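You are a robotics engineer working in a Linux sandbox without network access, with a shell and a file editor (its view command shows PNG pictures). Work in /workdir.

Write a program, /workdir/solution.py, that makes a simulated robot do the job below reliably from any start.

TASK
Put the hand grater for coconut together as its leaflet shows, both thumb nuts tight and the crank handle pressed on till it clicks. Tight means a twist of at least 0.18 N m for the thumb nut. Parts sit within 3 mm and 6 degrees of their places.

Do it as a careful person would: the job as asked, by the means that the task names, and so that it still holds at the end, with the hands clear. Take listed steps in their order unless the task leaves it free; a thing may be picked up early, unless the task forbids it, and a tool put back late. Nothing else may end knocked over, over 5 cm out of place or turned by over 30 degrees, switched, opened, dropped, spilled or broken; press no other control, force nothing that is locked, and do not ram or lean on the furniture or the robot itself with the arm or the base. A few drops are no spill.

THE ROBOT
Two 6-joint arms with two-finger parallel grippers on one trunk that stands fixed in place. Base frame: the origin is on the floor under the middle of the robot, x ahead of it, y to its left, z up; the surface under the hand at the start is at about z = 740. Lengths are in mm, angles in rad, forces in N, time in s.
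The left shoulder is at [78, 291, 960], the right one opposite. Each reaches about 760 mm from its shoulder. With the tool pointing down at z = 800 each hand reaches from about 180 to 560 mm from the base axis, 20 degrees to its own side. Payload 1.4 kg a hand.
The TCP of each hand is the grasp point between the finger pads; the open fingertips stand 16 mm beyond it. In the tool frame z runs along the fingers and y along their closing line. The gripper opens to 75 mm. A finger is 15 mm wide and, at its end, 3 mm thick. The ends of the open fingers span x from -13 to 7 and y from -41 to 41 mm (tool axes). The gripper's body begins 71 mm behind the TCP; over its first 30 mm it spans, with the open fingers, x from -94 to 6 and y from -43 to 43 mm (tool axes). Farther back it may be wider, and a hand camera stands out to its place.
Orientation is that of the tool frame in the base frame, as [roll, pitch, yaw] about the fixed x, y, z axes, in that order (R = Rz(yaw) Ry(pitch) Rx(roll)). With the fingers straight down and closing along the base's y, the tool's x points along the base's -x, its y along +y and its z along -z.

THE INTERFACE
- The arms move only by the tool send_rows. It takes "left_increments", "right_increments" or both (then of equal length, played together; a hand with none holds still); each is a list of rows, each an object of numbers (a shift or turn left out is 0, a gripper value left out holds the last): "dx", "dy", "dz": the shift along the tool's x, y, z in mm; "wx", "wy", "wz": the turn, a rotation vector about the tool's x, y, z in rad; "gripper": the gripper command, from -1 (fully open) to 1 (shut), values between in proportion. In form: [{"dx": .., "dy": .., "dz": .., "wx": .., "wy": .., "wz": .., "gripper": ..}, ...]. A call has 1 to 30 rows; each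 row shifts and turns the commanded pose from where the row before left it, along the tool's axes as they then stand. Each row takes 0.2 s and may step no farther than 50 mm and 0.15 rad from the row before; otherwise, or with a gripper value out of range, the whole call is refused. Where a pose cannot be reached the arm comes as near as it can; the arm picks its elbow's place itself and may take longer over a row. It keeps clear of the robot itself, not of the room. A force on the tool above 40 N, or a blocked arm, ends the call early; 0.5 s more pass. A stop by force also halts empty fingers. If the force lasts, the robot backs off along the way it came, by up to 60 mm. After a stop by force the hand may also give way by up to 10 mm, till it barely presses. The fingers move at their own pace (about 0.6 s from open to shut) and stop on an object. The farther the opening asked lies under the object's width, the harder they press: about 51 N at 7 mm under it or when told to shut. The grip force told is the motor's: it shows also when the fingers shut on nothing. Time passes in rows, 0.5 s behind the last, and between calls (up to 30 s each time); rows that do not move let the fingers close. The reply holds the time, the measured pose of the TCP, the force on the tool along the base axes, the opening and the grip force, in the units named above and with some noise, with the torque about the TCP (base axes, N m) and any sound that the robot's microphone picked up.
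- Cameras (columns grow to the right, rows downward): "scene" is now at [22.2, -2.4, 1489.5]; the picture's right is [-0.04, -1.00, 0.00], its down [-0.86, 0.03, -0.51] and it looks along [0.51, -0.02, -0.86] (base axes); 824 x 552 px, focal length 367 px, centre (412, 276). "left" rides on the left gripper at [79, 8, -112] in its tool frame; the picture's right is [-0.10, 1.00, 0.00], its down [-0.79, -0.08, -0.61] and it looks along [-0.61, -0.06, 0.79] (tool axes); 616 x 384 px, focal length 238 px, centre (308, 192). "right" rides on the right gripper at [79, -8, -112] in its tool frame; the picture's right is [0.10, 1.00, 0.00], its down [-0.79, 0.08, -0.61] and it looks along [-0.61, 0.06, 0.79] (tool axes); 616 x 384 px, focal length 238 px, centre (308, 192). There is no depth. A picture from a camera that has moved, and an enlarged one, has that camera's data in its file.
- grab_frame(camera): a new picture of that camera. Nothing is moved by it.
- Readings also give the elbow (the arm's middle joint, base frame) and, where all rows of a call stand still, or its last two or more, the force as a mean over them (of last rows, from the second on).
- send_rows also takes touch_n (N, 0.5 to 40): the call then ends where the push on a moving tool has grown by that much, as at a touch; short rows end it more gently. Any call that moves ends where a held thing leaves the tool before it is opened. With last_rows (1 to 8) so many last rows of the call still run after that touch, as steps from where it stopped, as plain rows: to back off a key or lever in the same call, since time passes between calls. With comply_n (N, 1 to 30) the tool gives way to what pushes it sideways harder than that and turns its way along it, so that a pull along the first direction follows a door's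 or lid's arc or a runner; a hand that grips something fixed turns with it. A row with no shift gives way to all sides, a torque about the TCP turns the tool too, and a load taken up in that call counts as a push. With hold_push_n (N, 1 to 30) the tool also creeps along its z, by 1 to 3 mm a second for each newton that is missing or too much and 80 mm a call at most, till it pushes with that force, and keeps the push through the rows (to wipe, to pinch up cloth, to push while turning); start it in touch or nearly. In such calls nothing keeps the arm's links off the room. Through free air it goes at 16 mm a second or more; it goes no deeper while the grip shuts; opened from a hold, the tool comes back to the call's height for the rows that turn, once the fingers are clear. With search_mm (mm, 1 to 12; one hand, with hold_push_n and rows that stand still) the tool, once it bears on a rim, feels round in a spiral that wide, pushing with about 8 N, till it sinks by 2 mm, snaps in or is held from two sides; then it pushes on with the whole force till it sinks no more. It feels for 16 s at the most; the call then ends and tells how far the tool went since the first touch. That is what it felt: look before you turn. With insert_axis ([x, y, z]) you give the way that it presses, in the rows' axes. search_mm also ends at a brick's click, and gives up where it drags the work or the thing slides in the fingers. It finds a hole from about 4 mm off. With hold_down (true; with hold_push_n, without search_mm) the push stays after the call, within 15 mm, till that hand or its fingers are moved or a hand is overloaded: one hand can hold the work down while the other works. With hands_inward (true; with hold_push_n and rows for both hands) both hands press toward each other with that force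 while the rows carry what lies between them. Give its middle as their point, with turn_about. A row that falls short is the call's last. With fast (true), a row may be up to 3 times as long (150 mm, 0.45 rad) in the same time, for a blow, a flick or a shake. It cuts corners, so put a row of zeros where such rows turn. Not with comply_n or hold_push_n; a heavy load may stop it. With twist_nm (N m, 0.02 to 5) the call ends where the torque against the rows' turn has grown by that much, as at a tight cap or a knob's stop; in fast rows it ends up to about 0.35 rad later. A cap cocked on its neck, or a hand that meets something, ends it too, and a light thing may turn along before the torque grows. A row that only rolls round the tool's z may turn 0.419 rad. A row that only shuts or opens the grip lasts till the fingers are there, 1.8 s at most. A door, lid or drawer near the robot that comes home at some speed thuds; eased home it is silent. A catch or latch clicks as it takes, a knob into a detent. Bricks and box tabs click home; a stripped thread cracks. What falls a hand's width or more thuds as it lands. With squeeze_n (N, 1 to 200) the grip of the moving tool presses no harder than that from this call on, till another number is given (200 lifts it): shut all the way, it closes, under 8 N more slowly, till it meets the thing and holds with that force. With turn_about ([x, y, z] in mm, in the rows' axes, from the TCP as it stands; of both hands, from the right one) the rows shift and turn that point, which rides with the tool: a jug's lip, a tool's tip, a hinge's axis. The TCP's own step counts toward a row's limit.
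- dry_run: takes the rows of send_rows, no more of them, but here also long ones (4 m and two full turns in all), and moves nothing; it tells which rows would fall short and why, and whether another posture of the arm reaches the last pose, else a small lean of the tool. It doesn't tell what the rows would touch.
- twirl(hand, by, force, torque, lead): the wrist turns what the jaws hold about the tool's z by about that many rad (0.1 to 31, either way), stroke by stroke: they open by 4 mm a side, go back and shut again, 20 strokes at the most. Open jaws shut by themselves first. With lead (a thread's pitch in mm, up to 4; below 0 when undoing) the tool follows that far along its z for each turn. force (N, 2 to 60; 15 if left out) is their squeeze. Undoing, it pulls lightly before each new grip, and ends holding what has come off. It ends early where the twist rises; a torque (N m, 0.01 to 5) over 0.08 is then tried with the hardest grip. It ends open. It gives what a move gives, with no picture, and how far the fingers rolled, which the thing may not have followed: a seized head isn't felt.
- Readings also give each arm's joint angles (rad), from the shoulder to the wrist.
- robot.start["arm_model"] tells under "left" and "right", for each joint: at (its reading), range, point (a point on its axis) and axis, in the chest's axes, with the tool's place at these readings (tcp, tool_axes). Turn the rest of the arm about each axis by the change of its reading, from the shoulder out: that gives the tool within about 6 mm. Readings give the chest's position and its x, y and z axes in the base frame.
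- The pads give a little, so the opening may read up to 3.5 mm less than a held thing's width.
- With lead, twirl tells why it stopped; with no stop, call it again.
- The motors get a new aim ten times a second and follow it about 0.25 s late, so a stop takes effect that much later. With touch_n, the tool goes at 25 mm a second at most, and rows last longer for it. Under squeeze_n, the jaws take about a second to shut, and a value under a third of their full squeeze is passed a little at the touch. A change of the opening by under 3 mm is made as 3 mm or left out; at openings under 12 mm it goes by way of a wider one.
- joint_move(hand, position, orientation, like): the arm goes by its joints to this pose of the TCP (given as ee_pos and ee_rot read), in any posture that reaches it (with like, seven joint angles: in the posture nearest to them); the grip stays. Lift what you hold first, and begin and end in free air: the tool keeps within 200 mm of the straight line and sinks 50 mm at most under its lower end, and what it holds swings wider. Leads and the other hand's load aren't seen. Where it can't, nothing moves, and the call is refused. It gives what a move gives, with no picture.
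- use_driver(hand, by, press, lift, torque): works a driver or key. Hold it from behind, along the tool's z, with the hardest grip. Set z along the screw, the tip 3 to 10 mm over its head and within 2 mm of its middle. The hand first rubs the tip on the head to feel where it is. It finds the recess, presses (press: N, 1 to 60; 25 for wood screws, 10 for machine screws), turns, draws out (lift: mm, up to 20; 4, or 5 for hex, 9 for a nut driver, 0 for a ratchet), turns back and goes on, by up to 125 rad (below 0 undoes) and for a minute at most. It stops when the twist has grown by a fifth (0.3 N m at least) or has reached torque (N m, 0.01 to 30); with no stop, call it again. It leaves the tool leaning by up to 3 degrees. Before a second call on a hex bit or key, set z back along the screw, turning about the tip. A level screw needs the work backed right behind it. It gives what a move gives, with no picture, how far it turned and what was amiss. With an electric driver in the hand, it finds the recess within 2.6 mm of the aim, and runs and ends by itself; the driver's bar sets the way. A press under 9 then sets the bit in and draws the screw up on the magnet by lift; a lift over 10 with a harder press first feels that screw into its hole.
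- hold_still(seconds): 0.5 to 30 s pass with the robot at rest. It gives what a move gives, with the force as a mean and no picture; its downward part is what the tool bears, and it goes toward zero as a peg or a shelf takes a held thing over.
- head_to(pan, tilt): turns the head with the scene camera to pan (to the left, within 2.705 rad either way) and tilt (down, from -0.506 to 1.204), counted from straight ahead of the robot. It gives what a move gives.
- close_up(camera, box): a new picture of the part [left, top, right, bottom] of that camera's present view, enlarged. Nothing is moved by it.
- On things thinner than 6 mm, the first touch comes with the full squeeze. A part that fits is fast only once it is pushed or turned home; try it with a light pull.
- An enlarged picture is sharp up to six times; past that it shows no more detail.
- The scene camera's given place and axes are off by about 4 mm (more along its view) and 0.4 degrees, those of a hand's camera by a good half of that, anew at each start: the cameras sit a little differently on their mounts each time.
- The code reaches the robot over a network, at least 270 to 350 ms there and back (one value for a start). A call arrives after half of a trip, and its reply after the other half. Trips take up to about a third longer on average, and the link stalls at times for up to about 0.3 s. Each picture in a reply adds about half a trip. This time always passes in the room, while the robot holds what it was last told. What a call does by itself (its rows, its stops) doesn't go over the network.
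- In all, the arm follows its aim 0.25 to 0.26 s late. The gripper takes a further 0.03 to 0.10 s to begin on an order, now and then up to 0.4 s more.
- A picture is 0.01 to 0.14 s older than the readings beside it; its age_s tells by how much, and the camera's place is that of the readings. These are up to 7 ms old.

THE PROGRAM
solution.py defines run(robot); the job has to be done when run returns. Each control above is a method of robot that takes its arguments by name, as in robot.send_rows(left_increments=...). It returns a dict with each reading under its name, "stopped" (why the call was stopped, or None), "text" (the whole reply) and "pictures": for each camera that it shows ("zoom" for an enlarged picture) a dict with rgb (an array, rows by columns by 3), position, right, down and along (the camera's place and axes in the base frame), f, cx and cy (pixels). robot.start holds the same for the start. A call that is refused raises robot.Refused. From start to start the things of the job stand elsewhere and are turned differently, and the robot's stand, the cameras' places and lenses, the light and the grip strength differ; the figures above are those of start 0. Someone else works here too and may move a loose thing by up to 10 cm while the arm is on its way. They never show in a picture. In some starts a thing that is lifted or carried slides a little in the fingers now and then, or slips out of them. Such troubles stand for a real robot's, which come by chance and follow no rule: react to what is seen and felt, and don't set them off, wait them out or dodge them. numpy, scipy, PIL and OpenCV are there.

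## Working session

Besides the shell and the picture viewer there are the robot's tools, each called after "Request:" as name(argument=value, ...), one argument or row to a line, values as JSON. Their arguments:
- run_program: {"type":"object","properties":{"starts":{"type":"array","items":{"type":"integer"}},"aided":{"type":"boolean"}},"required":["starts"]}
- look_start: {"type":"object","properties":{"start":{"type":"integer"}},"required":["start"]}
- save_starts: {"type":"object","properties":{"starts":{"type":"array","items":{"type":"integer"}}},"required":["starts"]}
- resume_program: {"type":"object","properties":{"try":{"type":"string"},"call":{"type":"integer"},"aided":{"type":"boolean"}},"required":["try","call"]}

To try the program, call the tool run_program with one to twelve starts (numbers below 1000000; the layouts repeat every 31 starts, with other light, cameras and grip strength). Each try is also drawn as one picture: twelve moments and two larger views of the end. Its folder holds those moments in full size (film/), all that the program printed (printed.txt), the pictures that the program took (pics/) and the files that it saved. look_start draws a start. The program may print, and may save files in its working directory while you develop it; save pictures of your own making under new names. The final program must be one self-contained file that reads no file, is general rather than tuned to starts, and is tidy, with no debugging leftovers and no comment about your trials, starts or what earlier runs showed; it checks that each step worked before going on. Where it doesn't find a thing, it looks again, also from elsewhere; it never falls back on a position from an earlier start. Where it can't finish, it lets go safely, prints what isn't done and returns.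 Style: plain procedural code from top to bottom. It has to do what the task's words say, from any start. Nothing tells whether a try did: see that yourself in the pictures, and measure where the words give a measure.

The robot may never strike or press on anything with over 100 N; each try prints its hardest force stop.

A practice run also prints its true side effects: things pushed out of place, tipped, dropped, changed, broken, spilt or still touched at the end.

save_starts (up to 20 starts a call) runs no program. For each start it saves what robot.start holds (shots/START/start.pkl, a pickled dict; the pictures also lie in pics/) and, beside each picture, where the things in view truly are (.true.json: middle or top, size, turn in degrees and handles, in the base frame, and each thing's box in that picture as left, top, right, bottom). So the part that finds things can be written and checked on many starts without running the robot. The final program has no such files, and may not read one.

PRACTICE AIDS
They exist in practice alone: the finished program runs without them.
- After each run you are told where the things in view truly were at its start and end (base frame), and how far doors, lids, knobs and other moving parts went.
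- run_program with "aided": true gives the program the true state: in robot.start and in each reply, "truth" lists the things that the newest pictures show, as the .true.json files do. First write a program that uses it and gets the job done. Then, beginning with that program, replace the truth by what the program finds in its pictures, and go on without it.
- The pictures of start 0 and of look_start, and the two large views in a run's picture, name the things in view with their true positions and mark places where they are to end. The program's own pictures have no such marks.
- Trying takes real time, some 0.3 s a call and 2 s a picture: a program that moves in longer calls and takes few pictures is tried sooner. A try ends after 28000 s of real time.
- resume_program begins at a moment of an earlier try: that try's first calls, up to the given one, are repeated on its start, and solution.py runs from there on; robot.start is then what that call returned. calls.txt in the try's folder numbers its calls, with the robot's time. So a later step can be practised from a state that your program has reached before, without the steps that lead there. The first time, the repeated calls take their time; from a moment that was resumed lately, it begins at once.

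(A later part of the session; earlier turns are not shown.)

```bash
cd /workdir; cat src/m4_vision.py src/m5_motion.py
```

```text
# ---------------------------------------------------------------- measuring a part in a picture

FINEST = dict(nut=1.7, pusher=1.4)  # pixels a mm at which knurled and rounded edges still look plain


def project(view, P):
    return P[..., :2] / np.maximum(P[..., 2:], 1) * view.f + view.centre


def paint_maps(rgb):
    """For each paint, the pixels that may show it."""
    r, g, b = np.moveaxis(np.log(cv2.GaussianBlur(rgb.astype(np.float32), (0, 0), .9) + 6), 2, 0)
    rosy, warm, light = r + b - 2 * g, r - b, (r + g + b) / 3
    plain = np.abs(rosy) < .26
    red, brass = (rosy > .22) & (r - g > .35), (rosy < -.24) & (warm > .75)
    black = np.where(light < 3.6, ~red & ~brass, (warm < .42) & plain & (light < 4.45))
    return np.array([red, brass, black, (warm < .42) & plain & (light > 3.7), (warm > .26) & plain & (light > 3.3)])


def as_view(hand, picture):
    """A picture made ready for measuring: log brightness, log colour, and the gripper that hides part of it."""
    fade(hand)
    g = np.log(cv2.GaussianBlur(picture['rgb'].astype(np.float32), (0, 0), .7) + 18)
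    return Bag(hand=hand, rgb=picture['rgb'], f=picture['f'], centre=np.array([picture['cx'], picture['cy']]) - .5,
               image=np.dstack([g.mean(2), 1.6 * (g[..., 0] - g[..., 1]), 1.2 * (g[..., 2] - g[..., 1])]), edges=None,
               paints=paint_maps(picture['rgb']), joints=read_joints(hand),
               gripper=(finger_solids(now.reply[hand + '_gripper_width']), inv(mount(hand)), 1.5))


def shrunk(view, scale):
    if scale >= 1:
        return view
    rgb = cv2.resize(view.rgb, None, fx=scale, fy=scale, interpolation=cv2.INTER_AREA)
    return as_view(view.hand, dict(rgb=rgb, f=view.f * scale, cx=(view.centre[0] + .5) * scale, cy=(view.centre[1] + .5) * scale))


def pixels(maps, layer, u):
    u = np.round(u).astype(int)
    return maps[layer, u[..., 1].clip(0, maps.shape[1] - 1), u[..., 0].clip(0, maps.shape[2] - 1)]


def edge_maps(view):
    """For eight directions, how clear an edge runs across that direction at each pixel."""
    if view.edges is None:
        gx, gy = [cv2.Sobel(view.image, cv2.CV_32F, a, 1 - a) / 4 for a in (1, 0)]
        xx, xy, yy = np.sum(gx * gx, 2), np.sum(gx * gy, 2), np.sum(gy * gy, 2)
        g = [np.sqrt(np.maximum(xx * c * c + 2 * xy * c * s + yy * s * s, 0))
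             for c, s in np.float32([(np.cos(a), np.sin(a)) for a in np.arange(8) * np.pi / 8])]
        g = [np.maximum(g[k] - 1.5 * g[k - 4], 0) for k in range(8)]
        view.edges = np.array([cv2.GaussianBlur(cv2.dilate(e / (e + .1), np.ones((2, 2))), (0, 0), 1.1) for e in g])
    return view.edges


def edge_points(view, body, T, covers, spacing=4.):
    """The edges of a body at T (camera axes) that show: points in its axes, pixels and outward normals."""
    eye = inv(T)[:3, 3]
    f1, f2 = np.sum((eye - body.p) * body.n1, 1) > 0, np.sum((eye - body.p) * body.n2, 1) > 0
    i = np.flatnonzero((f1 != f2) | (body.sharp & f1))
    sight = unit(eye - body.p[i])
    corner, out = unit(body.n1[i] + body.n2[i]), unit(np.cross(body.t[i], sight))
    out *= np.where(np.sum(out * corner, 1) < 0, -1, 1)[:, None]
    rim = (f1 != f2)[i] & ~body.hollow[i]
    P = body.p[i] + body.bevel[i, None] * (
        np.where(rim[:, None], out, corner) - corner / np.maximum(np.sum(corner * body.n1[i], 1), .3)[:, None])
    C = apply(T, P)
    u = project(view, C)
    run = (project(view, C + .1 * body.t[i] @ T[:3, :3].T) - u) * 10
    good = ((C[:, 2] > 20) & (u > 3).all(1) & (u < np.array(view.rgb.shape[1::-1]) - 4).all(1)
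            & (np.abs(np.sum(sight * body.t[i], 1)) < .97))
    length = norm(run, axis=1) * body.length[i] * good
    k = np.flatnonzero(np.diff(np.floor(np.cumsum(length) / max(spacing, length.sum() / 900)), prepend=0) > 0)
    k = k[~hidden(body.solids, body.p[i[k]], eye, -.15)]
    for solids, S, margin in covers:
        k = k[~hidden(solids, apply(inv(S), C[k]), inv(S)[:3, 3], margin)]
    n = unit(run[k, ::-1] * (1, -1))
    n *= np.where(np.sum(n * (project(view, C[k] + .1 * out[k] @ T[:3, :3].T) - u[k]), 1) < 0, -1, 1)[:, None]
    g = np.c_[n, -np.sum(n * C[k, :2], 1) / C[k, 2]] * (view.f / C[k, 2:]) @ T[:3, :3]
    return Bag(P=P[k], u=u[k], n=n, rim=rim[k], paint=body.paint[i[k]], slope=np.c_[g, np.cross(P[k], g)])


def edges_near(view, points, reach):
    """Offsets and strengths of the clearest edges along each point's normal."""
    steps = np.arange(-reach - 2, reach + 3)[None, :, None] * points.n[:, None] + points.u[:, None]
    along = points.n[:, None, ::-1] * (1, -1)
    line = sum(cv2.remap(view.image, np.float32(steps + k * along), None, cv2.INTER_LINEAR, borderMode=cv2.BORDER_REPLICATE)
               for k in range(-2, 3)) / 5
    g = norm(line[:, 2:] - line[:, :-2], axis=2)
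    # An edge's strength is a ratio of brightness, but its place is where the plain brightness is steepest.
    steep = g * np.exp((line[:, 2:, 0] + line[:, :-2, 0]) / 2)
    a, b, c = steep[:, :-2], steep[:, 1:-1], steep[:, 2:]
    peak = np.where((b > a) & (b >= c), g[:, 1:-1], 0)
    offset = np.arange(-reach, reach + 1) + np.clip(.5 * (a - c) / np.minimum(a - 2 * b + c, -1e-6), -.5, .5)
    best = np.argsort(-peak, 1)[:, :4]
    peak = np.take_along_axis(peak, best, 1)
    return np.take_along_axis(offset, best, 1), peak ** 2 / (peak ** 2 + .06 ** 2)


def edge_score(view, u, n):
    """How well sets of pixels u lie on edges that have the normals n."""
    return pixels(edge_maps(view), np.round(np.arctan2(n[:, 1], n[:, 0]) * 8 / np.pi).astype(int) % 8, u).mean(-1)


def refine(view, body, T, expected, doubt, covers):
    """Draw the body from T onto the picture's edges. It is expected at a pose with that covariance."""
    for reach, blur in ((7, 2.4), (4, 1.2), (3, .8)):
        points = edge_points(view, body, T, covers)
        if len(points.u) < 12:
            return None
        offset, strength = edges_near(view, points, reach)
        J, prior, d = points.slope, untwist(inv(T) @ expected), np.zeros(6)
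        for width in blur * np.linspace(1.6, 1, 5):
            w = strength * np.exp(-.5 * ((offset - (J @ d)[:, None]) / width) ** 2)
            w /= w.sum(1, keepdims=True) + .15
            weight, pull = .3 / width ** 2 * (J.T * w.sum(1)) @ J, .3 / width ** 2 * J.T @ (w * offset).sum(1)
            d = prior + doubt @ np.linalg.solve(np.eye(6) + weight @ doubt, pull - weight @ prior)
        T = T @ twist(d)
    # Neighbouring points share the model's faults, so many of them tell no more than a few.
    trust = min(1, 70 / len(w)) / (1 + (.25 * view.f / np.median(apply(T, points.P)[:, 2])) ** 2)
    weight, pull = trust * weight, trust * (pull - weight @ d + weight @ untwist(inv(expected) @ T))
    strained = np.linalg.solve(np.eye(6) + weight @ doubt, pull)
    quality, surprise = w.sum(1).mean(), np.sqrt(strained @ doubt @ strained)
    painted = pixels(view.paints, points.paint, points.u - (2 + view.f / 250) * points.n).mean()
    return Bag(T=T, view=view, points=points, weight=weight, pull=pull, count=len(w), quality=quality, surprise=surprise,
               painted=painted, good=quality > .58 and painted > .25 and surprise < 5.5)


def match(view, body, expected, doubt, covers):
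    """Find a body near its expected pose: a coarse search over the ways in which it is most in doubt, then refine."""
    points = edge_points(view, body, expected, covers)
    if len(points.u) < 12:
        return None
    root = np.linalg.cholesky(doubt)
    _, pace, ways = np.linalg.svd(points.slope @ root / np.sqrt(len(points.u)), full_matrices=False)
    starts = [np.zeros(6)]
    if pace[0] > 1:
        step = 1.3
        while np.prod(2 * np.floor(3 * pace / step) + 1) > 9000:
            step *= 1.1
        z = np.stack(np.meshgrid(*[np.arange(-k, k + 1) * step / s for s, k in zip(pace, np.floor(3 * pace / step))]), -1)
        z = z.reshape(-1, 6)
        z = z[norm(z, axis=1) < 3.6]
        shifts = z @ ways @ root.T
        few = slice(None, None, 1 + len(points.u) // 160)
        moved = np.einsum('kij,nj->kni', Rotation.from_rotvec(shifts[:, 3:]).as_matrix(), points.P[few]) + shifts[:, None, :3]
        score = edge_score(view, project(view, apply(expected, moved)), points.n[few]) * (1 - .01 * np.sum(z * z, 1))
        starts = []
        while len(starts) < 3 and score.max() > 0:
            best = score.argmax()
            starts.append(shifts[best])
            score[(norm((z - z[best]) * pace, axis=1) < 2.5 * step) | (score < .75 * score[best])] = 0
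    fits = [refine(view, body, expected @ twist(d), expected, doubt, covers) for d in starts]
    return max(filter(None, fits), key=lambda fit: fit.quality - .004 * fit.surprise ** 2, default=None)


def covers_in(view, name=None):
    """What may hide a part: the gripper and the other parts."""
    back = inv(camera(view.hand))
    return [view.gripper] + [(part.shape.solids, back @ where(n), .3) for n, part in now.parts.items() if n != name]


def measure(view, name, leeway=()):
    """Measure a part in a view and, if it is found there, take the measure in.

    Where it does not fit well, it may have shifted: each of the doubts in leeway is then tried in turn.
    """
    hand, part = view.hand, now.parts[name]

    def in_camera():
        return inv(camera(hand)) @ where(name)

    expected = in_camera()
    corners = apply(expected, part.shape.corners)
    u = project(view, corners)
    if corners[:, 2].max() < 30 or (u.max(0) < 0).any() or (u.min(0) > view.rgb.shape[1::-1]).any():
        return None
    view = shrunk(view, FINEST.get(kind_of(name), np.inf) * norm(expected[:3, 3]) / view.f)
    H, covers = slope(in_camera, [hand, name, part.on]), covers_in(view, name)
    if np.sqrt(np.diag(H @ now.P @ H.T)[:3].sum()) > .4 * np.ptp(part.shape.corners, axis=0).max():
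        return None
    slack = spread(.25, .35 / np.ptp(part.shape.corners, axis=0).max())
    fit, added = None, 0
    for more in (0, *leeway):
        if fit and fit.good and fit.quality > .68:
            break
        new = match(view, part.shape, expected, H @ now.P @ H.T + slack + more, covers)
        if new and (not fit or (new.good, new.quality) > (fit.good, fit.quality + .04)):
            fit, added = new, more
    if fit and fit.good:
        doubt_more(name, added)
        loosen = inv(np.eye(6) + fit.weight @ slack)
        absorb(H, loosen @ fit.weight, loosen @ fit.pull)
    return fit
# ---------------------------------------------------------------- keeping clear

CELL, CORNER, CELLS = 10., np.array([0., -900.]), (100, 180)
CELL_MIDDLES = np.dstack([*(CORNER[:, None, None] + CELL * (np.indices(CELLS) + .5)), np.full(CELLS, TABLE)])
PLATFORM = box(-200, 165, -455, 455, 798, 863)


def cell_of(P):
    index = np.clip((P[..., :2] - CORNER) // CELL, 0, np.array(CELLS) - 1).astype(int)
    return index[..., 0], index[..., 1]


def other(hand):
    return HANDS[1 - HANDS.index(hand)]


def held_by(hand):
    return next((name for name, part in now.parts.items() if part.on == hand), None)


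def obstacles(skip=()):
    """The parts that stand about, as shapes with their poses."""
    return [(part.shape, where(name)) for name, part in now.parts.items() if name not in skip and part.on not in HANDS]


def off_platform(P):
    return (P @ PLATFORM.normals.T - PLATFORM.offsets).max(-1)


def room_over_clutter(P):
    """How far points stay over the table, the other things on it and the robot's own platform."""
    return min((P[:, 2] - now.ground[cell_of(P)]).min(), off_platform(P).min())


def room_for(body, T, things, far=25.):
    """How much room, up to far, a body at T has to the things and to what lies below."""
    P = apply(T, body.dots)
    room, low, high = min(far, room_over_clutter(P)), P.min(0) - far, P.max(0) + far
    for thing, S in things:
        Q = apply(S, thing.dots)
        Q = Q[((Q > low) & (Q < high)).all(1)]
        if len(Q) and room > 0:
            room = min(room, clearance(body.solids, apply(inv(T), Q), room).min(),
                       clearance(thing.solids, apply(inv(S), P), room).min())
    return room


def hand_room(T, opening, things):
    return room_for(gripper_shape(round(opening / 2) * 2), T, things)


# ---------------------------------------------------------------- moving
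#
# The program keeps the joint angles that each arm was last ordered to. The joints are springs, so an order
# beyond a touch gives a known push. They also stick, so a fine move ends with a small shake that dies away.

SHAKE = np.outer([0, 1.35, -1.15, .95, -.75, .55, -.35, .15, 0], [.6, 1, -1, 1, 1, 1]) * DEG


def call(name, **args):
    try:
        reply = getattr(now.robot, name)(**args)
    except now.robot.Refused as why:
        raise Trouble(f'{name} was refused: {why}')
    if 'left_ee_pos' in reply:
        now.reply, now.read = reply, {hand: read_pose(reply, hand) for hand in HANDS}
        now.heard += str(reply.get('heard', ''))
    return reply


def opening_of(hand):
    return now.reply[hand + '_gripper_width']


def grip_value(opening):
    return float(np.clip(1 - opening / 37.6, -1, 1))


def as_row(T):
    return dict(zip(('dx', 'dy', 'dz', 'wx', 'wy', 'wz'), map(float, untwist(T))))


def order_for(hand, T, push=None):
    """The order that brings the tool truly to T, where it pushes with that force."""
    base, errors = arm_errors(hand)
    T = inv(base) @ T
    return joints(T) - errors - now.sag[hand].by + (0 if push is None else wind_up(T, push))


def paced(orders, step=40., turn=.13):
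    """Evenly paced orders along a line of them, without its first."""
    poses = [chain(q) for q in orders]
    cost = np.cumsum([0] + [max(d / step, a / turn) + 1e-9 for d, a in map(gap, poses, poses[1:])])
    marks = np.linspace(0, cost[-1], int(cost[-1]) + 2)[1:]
    return list(np.transpose([np.interp(marks, cost, column) for column in np.transpose(orders)]))


def straight(hand, order, step):
    """Orders that take the tool from the last order to a new one on a straight line."""
    A, B = chain(now.order[hand]), chain(order)
    way = untwist(inv(A) @ B)
    return paced([now.order[hand]] + [joints(A @ twist(way * s)) for s in (.25, .5, .75)] + [order], step)


def play(hand, orders, opening=None, ends_by=None, grip_row=0, **options):
    """Send a row for each order, or more for a long step. Tells whether that was ended by the kind of stop that is expected."""
    orders = [now.order[hand]] + [np.clip(q, JOINT_LOW + .008, JOINT_HIGH - .008) for q in orders]
    orders = [q for pair in zip(orders, orders[1:]) for q in paced(pair, 48., .145)]
    for first in range(0, len(orders), 30):
        line = [now.order[hand]] + orders[first:first + 30]
        rows = [as_row(inv(chain(a)) @ chain(b)) for a, b in zip(line, line[1:])]
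        if opening is not None and 0 <= grip_row - first < 30:
            rows[grip_row - first]['gripper'] = grip_value(opening)
        reply = call('send_rows', **{hand + '_increments': rows}, **options)
        now.order[hand] = line[-1]
        if reply['stopped'] or 'out of reach' in reply['text']:
            now.order[hand] = read_joints(hand)
            if ends_by and ends_by in (reply['stopped'] or ''):
                return True
            raise Trouble(f"the {hand} arm stopped: {reply['stopped'] or 'out of reach'}")
    return False


def slide(hand, T, push=None, step=25.):
    play(hand, straight(hand, order_for(hand, T, push), step))


def ease(hand, T, push=None, step=25., shake=1.):
    """Go straight to a true pose and shake the joints' friction out there."""
    order = order_for(hand, T, push)
    play(hand, straight(hand, order, step)[:-1] + list(order + SHAKE * shake))


def ease_in_air(hand, T, step=25.):
    """As ease, where nothing is touched: what the joints then lack of their order is their sag."""
    ease(hand, T, step=step)
    sag, order = now.sag[hand], now.order[hand]
    sag.by = sag.by + (read_joints(hand) - order - sag.by) * min(1, .5 + 1.5 * norm(order - sag.at))
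    sag.at = order


def set_grip(hand, opening, **options):
    call('send_rows', **{hand + '_increments': [{'gripper': grip_value(opening)}]}, **options)
    if opening == 0 or abs(opening_of(hand) - opening) > 3:
        call('hold_still', seconds=.5)


def within_reach(hand, T):
    """True joint angles that come near a pose and stay off their limits."""
    base, errors = arm_errors(hand)
    slack = np.array([.03, .03, .25, .03, .03, .03])
    return np.clip(joints(inv(base) @ T), JOINT_LOW + np.maximum(errors, 0) + slack, JOINT_HIGH + np.minimum(errors, 0) - slack)


def route(hand, goal, opening):
    """Legs of true poses from here to the goal that keep clear of everything: direct, or over the top."""
    base, things, load, start = arm_errors(hand)[0], obstacles(), held_by(hand), tool(hand)

    def room(T):
        free = hand_room(T, opening, things)
        return min(free, room_for(now.parts[load].shape, T @ relative(load), things)) if load else free

    ends = [(T[:3, 3], room(T)) for T in (start, goal)]
    first, last = joints(inv(base) @ start), joints(inv(base) @ goal)
    top = max(start[2, 3], goal[2, 3])
    ways = [(None, 0)] + [(top + h, back) for h in (0, 30, 60, 100, 150, 200) for back in (0, 70, 150)]
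    for widening, (height, inward) in product((.15, .04), ways):
        stops = [first, last]
        if height is not None:
            for T in (start, goal):
                toward = unit((base[:3, 3] - T[:3, 3]) * (1, 1, 0))
                stops.insert(-1, within_reach(hand, shifted(T, UP * (height - T[2, 3]) + toward * inward)))
        legs = [[base @ chain(q) for q in np.linspace(a, b, int(np.abs(b - a).max() / .04) + 2)]
                for a, b in zip(stops, stops[1:]) if np.abs(b - a).max() > 1e-3]
        if all(room(T) >= min(20, *[free - 2 + widening * norm(T[:3, 3] - p) for p, free in ends]) for leg in legs for T in leg):
            return legs
    raise Trouble(f'no free way for the {hand} hand')


def travel(hand, goal, opening=None):
    """Take the hand to a true pose along a free way, and open it meanwhile if told."""
    orders = [now.order[hand]]
    for leg in route(hand, goal, max(opening or 0, opening_of(hand))):
        orders += paced([orders[-1]] + [order_for(hand, T) for T in leg[1:]])
        orders.append(orders[-1])
    now.way_back.pop(hand, None)
    play(hand, orders[1:] or orders, opening, grip_row=(len(orders) - 1) // 2 * (opening == 0))


def approach(hand, T, opening=None):
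    """Travel to a pose from which the hand goes on in a straight line, and to which it comes back after a trouble."""
    travel(hand, T, opening)
    now.way_back[hand] = T


def hover(hand, T, opening=None):
    """Take the hand to a place well over a pose, if there is one; from there it sees whether anything has moved."""
    high = arm_errors(hand)[0] @ chain(within_reach(hand, shifted(T, UP * 70)))
    if high[2, 3] > T[2, 3] + 25 and hand_room(high, opening or opening_of(hand), obstacles()) > 20:
        travel(hand, high, opening)
        return True
    return False


# ---------------------------------------------------------------- looking

def photo(hand, P=None):
    """A view from a hand camera, enlarged round the points P if they leave room for that."""
    if P is not None:
        wide = now.lens[hand]
        size = wide.centre * 2
        u = project(wide, apply(inv(camera(hand)), P))
        low, high = np.clip(u.min(0) - 18, 0, size), np.clip(u.max(0) + 18, 0, size * (1, .78))
        half = size / 2 * max(.33, ((high - low) / size).max())
        if half[0] < .4 * size[0]:
            middle = np.clip((low + high) / 2, half, size - half)
            box_px = [int(v) for v in np.r_[middle - half, middle + half]]
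            return as_view(hand, call('close_up', camera=hand, box=box_px)['pictures']['zoom'])
    return as_view(hand, call('grab_frame', camera=hand)['pictures'][hand])


def leeway(name):
    """How a part may have shifted unnoticed."""
    on = now.parts[name].on
    if on == 'table':
        return [flat_spread(where(name), 4, .06)]
    return [grip_spread(relative(name), 1.5, .04), grip_spread(relative(name), 5, .15)] if on in HANDS else [spread(2.5, .03)]


def was_seen(name):
    """Whether the last look found a part. The hopper, once it is on, hides the frame and stands for it."""
    if name == 'frame' and was_seen('hopper') and now.parts['hopper'].on == 'frame':
        return True
    return bool(now.fits.get(name) and now.fits[name].good)


def look(hand, *names, at=None):
    """Measure the named parts, and the others in view with them. Tells whether all named ones were found."""
    if at is None and names:
        at = np.concatenate([apply(where(n), now.parts[n].shape.corners) for n in names])
    view = photo(hand, at)
    order = sorted(now.parts, key=lambda n: (n != 'frame', -np.ptp(now.parts[n].shape.corners, axis=0).prod()))
    if held_by(hand):
        doubt_more(held_by(hand), grip_spread(relative(held_by(hand)), .15, .004))
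    now.fits = {n: measure(view, n, leeway(n) if n in names else ()) for n in order if now.parts[n].on != other(hand)}
    now.view = view
    return all(map(was_seen, names))


def must_see(hand, *names, at=None):
    if not look(hand, *names, at=at):
        now.lost |= {n for n in names if not was_seen(n)}
        raise Trouble(f"the {hand} camera does not find the {' and '.join(now.lost)}")
```

```bash
cd /workdir; cat src/m6_plan.py src/m7_handle.py
```

```text
# ---------------------------------------------------------------- choosing hands and grips

def grips_at(point, closing, width, opening, tilts=range(-60, 61, 10), down=(0, 0, -1), cost=0., beyond=0., aside=2., fits=True):
    """Grips that close on a point of a part along a line, either way round, tilted about that line.

    A grip that does not fit is only good for moving the part about on the table.
    """
    found = []
    for y in (np.array(closing, float), -np.array(closing, float)):
        for tilt in tilts:
            z = rot(y * tilt * DEG) @ down
            found.append(Bag(T=axes(np.cross(y, z), y, z, point) @ pose((aside, 0, -beyond)), width=width, opening=opening,
                             cost=cost + (tilt / 60) ** 2, fits=fits))
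    return found


def spins(axis, step):
    return [pose(w=np.array(axis) * a * DEG) for a in range(0, 360, step)]


def spun(grips, turns):
    return [Bag(**{**vars(grip), 'T': S @ grip.T}) for S in turns for grip in grips]


HALF_TURNS = spins(UP, 180)
GRIPS = dict(
    pan=spun(sum([grips_at((x, 63.7, 29), (0, 1, 0), 2.6, 16, tilts=range(-40, 41, 10), cost=abs(x) / 80) for x in (0, 22, -22)]
                 + [grips_at((46.7, y, 27), (1, 0, 0), 2.6, 16, cost=.5) for y in (0, 46, -46)], []), HALF_TURNS),
    block=spun(grips_at((0, 14, 33), (1, 0, 0), 23, 42), HALF_TURNS) + grips_at((0, 0, 26), (0, 1, 0), 40, 58, cost=1., aside=5.5, fits=False),
    roller=spun(grips_at((2, 0, 0), (0, 1, 0), 46, 70, tilts=range(-45, 46, 15)), spins((1, 0, 0), 15)),
    hopper=grips_at((0, 0, 36), (0, 1, 0), 56, 75) + grips_at((0, 0, 36), (1, 0, 0), 66, 75, cost=.3),
    nut=spun(grips_at((0, 0, 21), (0, 1, 0), 26, 42, tilts=range(-45, 46, 15)), spins(UP, 15)[:12]),
    crank=sum([grips_at((21.7, 0, -28), (1, 0, 0), 6.6, 26, range(-40, 41, 10), (0, s, 0), beyond=7)
               + grips_at((50, 0, -55), (0, 0, 1), 20.4, 40, range(-45, 46, 15), (0, s, 0), 1., 10, fits=False) for s in (1, -1)], []),
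    pusher=spun(grips_at((0, 0, 73), (0, 1, 0), 30, 54, tilts=range(-60, 61, 15)), spins(UP, 15)[:12]),
    frame=spun(sum([grips_at((60, y, 104), (1, 0, 0), 16, 40) for y in (-45, 45)], []), HALF_TURNS))
AHEAD = 45.


def backed(T, d):
    return T @ pose((0, 0, -d))


def pick_poses(T):
    """The poses that a pick with the tool at T goes through."""
    return [T, backed(T, AHEAD / 2), backed(T, AHEAD), shifted(T, UP * 35)]


def strain(hand, stacks, push=None):
    """A cost for how near the joints come to their limits in these poses; endless if too near."""
    room = np.min([joint_room(hand, T, push) for T in stacks], 0)
    return np.where(room > .04, 1.5 * np.exp(-np.abs(room) / .12), np.inf)


def crowding(poses, opening, things):
    """A cost for how near the gripper comes to things in these poses; endless if too near."""
    least = np.inf
    for T in poses:
        least = min(least, hand_room(T, opening, things))
        if least < 1.5:
            return np.inf
    return 1.5 * np.exp(-least / 3)


def put_poses(goal, grip):
    T = goal.T @ grip.T
    return [T, shifted(T, goal.above / 2), backed(T, 30)]


def take_costs(hand, take):
    """What it costs in strain and lean to pick with the tool at each of a stack of poses."""
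    corners = apply(take, np.array([(x, s * y, z) for s in (1, -1) for x, y, z in (
        (109., 29, -96), (109, 29, -139), (-98, 34, -215), (-97, 46, -61), (12, 46, -61))]))
    room = np.minimum(corners[..., 2] - TABLE, off_platform(corners)).min(-1)
    return np.where(room < 2, np.inf, strain(hand, pick_poses(take)) + 1 + take[..., 2, 2] + 2 * np.exp(-np.abs(room) / 12))


def put_costs(grips, goals, hands):
    """What it costs in strain and lean to put a part down: for each hand, goal and grip."""
    put = np.array([goal.T for goal in goals])[:, None] @ np.array([grip.T for grip in grips])
    above = np.array([goal.above for goal in goals])[:, None]
    costs = np.array([strain(hand, [put, shifted(put, above), backed(put, 30)]) for hand in hands])
    if goals[0].push:
        costs += [strain(hand, [put], -unit(above) * goals[0].push) for hand in hands]
    own = [grip.cost if grip.fits or goals[0].on == 'table' else np.inf for grip in grips]
    return costs + 1 + put[..., 2, 2] + own + np.array([[goal.cost] for goal in goals])


def choose(name, goals, start=None, patience=300):
    """The best hand, grip and goal to take a part from its pose, or from start, to one of the goals, or None."""
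    hands, grips, things, best = HANDS, GRIPS[kind_of(name)], obstacles([name]), None
    at_start, checks, holder = {}, 0, now.parts[name].on
    if not goals:
        return None
    if holder in HANDS and start is None:
        hands, grips, at_start = [holder], [Bag(**{**vars(now.grip[holder]), 'T': inv(relative(name))})], {0: 0}
    start = where(name) if start is None else start
    take = start @ np.array([grip.T for grip in grips])
    costs = put_costs(grips, goals, hands) + (0 if at_start else np.array([take_costs(hand, take) for hand in hands])[:, None])
    for hand, T in now.failed:
        if hand in hands:
            costs[hands.index(hand)] += [.8 * (gap(T, S) @ np.array([1, 100]) < 50) for S in take]
    for index in np.argsort(costs, axis=None):
        h, k, g = np.unravel_index(index, costs.shape)
        if costs[h, k, g] >= (best.cost - .15 if best else np.inf) or checks > patience:
            break
        if g not in at_start:
            at_start[g] = crowding(pick_poses(take[g])[:3], grips[g].opening, things + [(now.parts[name].shape, start)])
        cost = costs[h, k, g] + at_start[g]
        if cost < (best.cost if best else np.inf):
            checks += 1
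            cost += crowding(put_poses(goals[k], grips[g]), grips[g].width + 10, things)
            if cost < (best.cost if best else np.inf):
                best = Bag(hand=hands[h], grip=grips[g], goal=goals[k], cost=cost)
    return best


def goal_on(on, T, above, cost=0., push=0.):
    """A place for a part on the frame or the table, and where it is brought first, in that carrier's axes."""
    S = where(on)
    return Bag(on=on, pose=T, T=S @ T, above=S[:3, :3] @ above, way=-unit(np.array(above, float)), far=norm(above),
               cost=cost, push=push)


def footprint(body, T, grow=0):
    """The cells under a body at T."""
    cells = np.zeros(CELLS, np.uint8)
    corners = (apply(T, body.corners)[:, 1::-1] - CORNER[::-1]) / CELL - .5
    cv2.fillConvexPoly(cells, cv2.convexHull(np.int32(corners * 16)), 1, shift=4)
    return cv2.dilate(cells, np.ones((2 * grow + 1,) * 2)) > 0


def elbow_room(things):
    """For each cell, how far off the table's edge, the clutter and the things are."""
    free = now.table & (now.ground <= TABLE) & ~np.any([footprint(*thing) for thing in things] + [~now.table], 0)
    return cv2.distanceTransform(np.uint8(free), cv2.DIST_L2, 5) * CELL


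def spots(name, keep_clear=False):
    """Places on the table for a part, off the cells to keep clear."""
    body, found = now.parts[name].shape, []
    room = np.where(keep_clear, 0, elbow_room(obstacles([name])))
    start = resting(kind_of(name), OUTLINES[kind_of(name)].rests[0])
    middle = apply(where(name), OUTLINES[kind_of(name)].core) * (1, 1, 0)
    places = np.stack(np.meshgrid(np.arange(200, 700, 20), np.arange(-700, 701, 20), [0]), -1).reshape(-1, 3)
    places = places[(room[cell_of(places)] > 20) & (np.hypot(places[:, 0] - 60, np.abs(places[:, 1]) - 300) < 560)]
    for turn in spins(UP, 20):
        least = room[cell_of(apply(turn @ start, body.dots[::3]) + places[:, None])].min(1)
        found += [goal_on('table', shifted(turn @ start, p), UP * 30, 4 * np.exp(-free / 20) + norm(p - middle) / 500)
                  for p, free in zip(places, least) if free > 0]
    return found


def set_down_plan(name, places):
    """The best plan to set a part down on one of the cheapest places, or a few others, at which it has room."""
    places, things = sorted(places, key=lambda place: place.cost), obstacles([name])
    return choose(name, [place for place in places[:150] + places[150::1 + len(places) // 150]
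                         if room_for(now.parts[name].shape, shifted(place.T, UP * 12), things, 10.) > 7])


def relay(name, goals):
    """A plan that sets a part down where it can be taken anew for one of the goals, or None."""
    grips, things = GRIPS[kind_of(name)], obstacles([name])
    G, places = np.array([grip.T for grip in grips]), spots(name)
    if not places or not goals:
        return None
    ends = put_costs(grips, goals, HANDS)
    for h, g in zip(*np.nonzero(np.isfinite(ends.min(1)))):
        k = ends[h, :, g].argmin()
        ends[h, :, g] += crowding(put_poses(goals[k], grips[g]), grips[g].width + 10, things)
    ends = ends.min(1)
    useful = np.argsort(ends.min(0))[:24]
    take = np.array([place.T for place in places])[:, None] @ G[useful]
    again = np.min([take_costs(hand, take) + ends[h, useful] for h, hand in enumerate(HANDS)], (0, 2))
    for place, cost in zip(places, again):
        place.cost += cost
    places = [place for place in places if place.cost < np.inf]
    for _ in range(12):
        plan = set_down_plan(name, places)
        if not plan or choose(name, goals, start=plan.goal.T):
            return plan
        places = [place for place in places if gap(place.T, plan.goal.T) @ np.array([1, 80]) > 60]
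    return None
# ---------------------------------------------------------------- picking up and letting go

EMPTY = 1.  # shut fingers read less than this opening


def park(hand):
    """Draw a hand back to its own side."""
    side = 1 if hand == 'left' else -1
    goal = ARM_BASE[hand] @ chain([side * .9, -.1, 1.75, 1.4, 0, 0])
    if gap(tool(hand), goal)[0] > 60:
        travel(hand, goal)


def reach_for(hand, name, grip):
    """Bring the open fingers round a part; before they come near it, look and correct till they are in line."""
    def ahead(back):
        return backed(where(name) @ grip.T, back)

    body = [(now.parts[name].shape, where(name))]
    mouth = next((back for back in range(20, 60, 4) if hand_room(ahead(back), grip.opening, body) > 7), 60)
    park(other(hand))
    if hover(hand, ahead(max(AHEAD, mouth + 10)), grip.opening):
        must_see(hand, name)
    now.failed.append((hand, ahead(0)))
    approach(hand, ahead(max(AHEAD, mouth + 10)), grip.opening)
    must_see(hand, name)
    for _ in range(4):
        ease_in_air(hand, ahead(mouth))
        must_see(hand, name)
        off = untwist(inv(tool(hand)) @ ahead(mouth))
        say('reach', mouth, off[:3], off[3:] / DEG)
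        if abs(off[1]) < (grip.opening - grip.width) / 6 and norm(off[:3]) < 6:
            break
    ease(hand, ahead(0), step=12., shake=.6)


def pick(hand, name, grip):
    reach_for(hand, name, grip)
    T = twist(untwist(inv(tool(hand)) @ where(name) @ grip.T) * (1, 0, 1, 0, 1, 0)) @ inv(grip.T)
    set_grip(hand, 0, squeeze_n=200)
    if not max(grip.width - 4.5, EMPTY) < opening_of(hand) < grip.width + 3:
        raise Trouble(f'the fingers did not close well on the {name}')
    now.grip[hand], now.picked_at[hand] = grip, tool(hand)
    note(name, hand, T, grip_spread(T, 1.5, .035))
    under_platform = off_platform(apply(where(name), now.parts[name].shape.dots) + UP * 35).min() < 6
    now.way_back[hand] = shifted(tool(hand), (90, 0, 12) if under_platform else UP * 35)
    if under_platform:
        slide(hand, shifted(tool(hand), UP * 12), step=8.)
    slide(hand, now.way_back[hand], step=15.)
    must_see(hand, name)
    now.failed.pop()


def let_go(hand, on):
    """Stop pushing, open the fingers and draw back; the part is then noted on the table or the frame."""
    name, T = held_by(hand), tool(hand)
    note(name, on, inv(where(on)) @ where(name), spread(1.5, .03))
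    now.way_back[hand] = backed(T, 34)
    slide(hand, T)
    set_grip(hand, now.grip[hand].width + 10)
    slide(hand, now.way_back.pop(hand), step=10.)


def aim(hand, goal, shift=0):
    """The tool's pose that brings its part to the goal, which is told on the frame or the table."""
    return shifted(where(goal.on) @ goal.pose, shift) @ inv(relative(held_by(hand)))


def miss(name, goal):
    """Where a part is, in the axes of its goal's carrier: its shift from the goal and its turn."""
    T = inv(where(goal.on)) @ where(name)
    return T[:3, 3] - goal.pose[:3, 3], rotvec(T[:3, :3] @ goal.pose[:3, :3].T)


def put_down(hand, goal):
    """Set the held part down on the table."""
    name = held_by(hand)
    approach(hand, aim(hand, goal, goal.above))
    look(hand, name)
    ease_in_air(hand, aim(hand, goal, UP * 8), step=12.)
    look(hand, name)
    ease(hand, aim(hand, goal), -UP * 2.5, step=6.)
    look(hand, name)
    let_go(hand, 'table')
    T = shifted(goal.pose, (where(name)[:3, 3] - goal.pose[:3, 3]) * (1, 1, 0))
    note(name, 'table', T, flat_spread(T, 2.5, .04))


def move(name, plan):
    """Take a part to another place on the table."""
    say('MOVE', name, plan.hand, round(plan.cost, 2), untwist(plan.grip.T), level(plan.goal.T))
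    if held_by(plan.hand) != name:
        pick(plan.hand, name, plan.grip)
    put_down(plan.hand, plan.goal)
    must_see(plan.hand, name)


def move_aside(name, keep_clear):
    plan = set_down_plan(name, spots(name, keep_clear))
    if not plan:
        raise Trouble(f'there is no other place for the {name}')
    move(name, plan)


def cells_near(P, mm):
    return norm(CELL_MIDDLES[..., :2] - P[:2], axis=-1) < mm


def make_way(name, goals):
    """Where no plan is found: move a part that is in the way, or else allow the hand nearer to the clutter."""
    for blocker in [n for n, part in now.parts.items() if part.on == 'table' and n not in (name, 'frame')]:
        part = now.parts.pop(blocker)
        helps = choose(name, goals()) or relay(name, goals())
        now.parts[blocker] = part
        if helps:
            return move_aside(blocker, cells_near(where(blocker)[:3, 3], 70) | cells_near(where(name)[:3, 3], 130))
    near = cells_near(where(name)[:3, 3], 130) | cells_near(where('frame')[:3, 3], 230)
    now.ground = np.where(near, cv2.erode(now.ground, np.ones((3, 3))), now.ground)


def fetch(name, goals):
    """Have a part in hand for one of the goals. Where no grip suits both ends, set it down elsewhere first."""
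    for _ in range(5):
        plan = choose(name, goals())
        if plan:
            say('PLAN', name, plan.hand, round(plan.cost, 2), untwist(plan.grip.T), untwist(plan.goal.pose))
            if held_by(plan.hand) != name:
                pick(plan.hand, name, plan.grip)
            return plan
        plan = relay(name, goals())
        if plan:
            move(name, plan)
        else:
            make_way(name, goals)
    raise Trouble(f'no grip takes the {name} to its place')


# ---------------------------------------------------------------- putting a part into a fit

def toward(goal):
    return where(goal.on)[:3, :3] @ goal.way


def left_to_go(name, goal):
    return -miss(name, goal)[0] @ goal.way


def mouth_of(name, goal):
    """How far before its goal a part begins to come near what is there."""
    things = [(now.parts[n].shape, where(n)) for n in now.parts if n == 'frame' or now.parts[n].on == 'frame']
    T = where(goal.on) @ goal.pose
    return next((back for back in np.arange(goal.far, 0, -1.)
                 if room_for(now.parts[name].shape, shifted(T, -toward(goal) * back), things, 8.) < 6), 0)


def line_up(hand, goal, back, mm, deg):
    """Hold the part that far before its goal, and look and correct till it is in line."""
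    name = held_by(hand)
    for tries in range(7):
        ease_in_air(hand, aim(hand, goal, -toward(goal) * back), step=15.)
        must_see(hand, name, goal.on)
        off, turned = miss(name, goal)
        say('line up', off, turned / DEG)
        if max(norm(np.cross(off, goal.way)) / mm, norm(turned) / (deg * DEG)) < 1 + .15 * tries:
            break


def advance(hand, goal, back, push):
    """Ease the part on till it is that far before its goal, pushing so hard. Tells by how much it fell short."""
    name = held_by(hand)
    ease(hand, aim(hand, goal, -toward(goal) * back), toward(goal) * push, step=8.)
    doubt_more(name, grip_spread(relative(name), .3, .012))
    must_see(hand, name, goal.on)
    say('advance', back, push, miss(name, goal)[0], miss(name, goal)[1] / DEG)
    return left_to_go(name, goal) - back


def put_in(hand, goal, mm, deg, pushes=(1.5, 3, 5, 8), near=1.2):
    """Carry the held part to a fit and put it in.

    Where it catches, draw it back and line it up anew, also a little nearer or farther: the camera judges that worst.
    """
    name = held_by(hand)
    approach(hand, aim(hand, goal, goal.above))
    ease_in_air(hand, aim(hand, goal, goal.above))
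    must_see(hand, name, goal.on)
    mouth = mouth_of(name, goal)
    sight = goal.pose[:3, 3] - (inv(where(goal.on)) @ camera(hand))[:3, 3]
    farther = unit(sight - goal.way * (sight @ goal.way))
    say('mouth', mouth)
    for aside in (0, 0, 1.5, -1.5, 0, 3, -3, 1.5, -1.5):
        mark = Bag(**{**vars(goal), 'pose': shifted(goal.pose, farther * aside)})
        line_up(hand, mark, mouth, mm, deg)
        stops = np.arange(mouth - 11, 4, -25)
        if all(any(advance(hand, mark, back, push) < 3 for push in (0, 2.5)) for back in stops):
            if any(advance(hand, mark, 0, push) < near for push in pushes):
                return
        slide(hand, shifted(tool(hand), toward(goal) * (left_to_go(name, goal) - mouth - 2)), step=10.)
    raise Trouble(f'the {name} does not go in')
```

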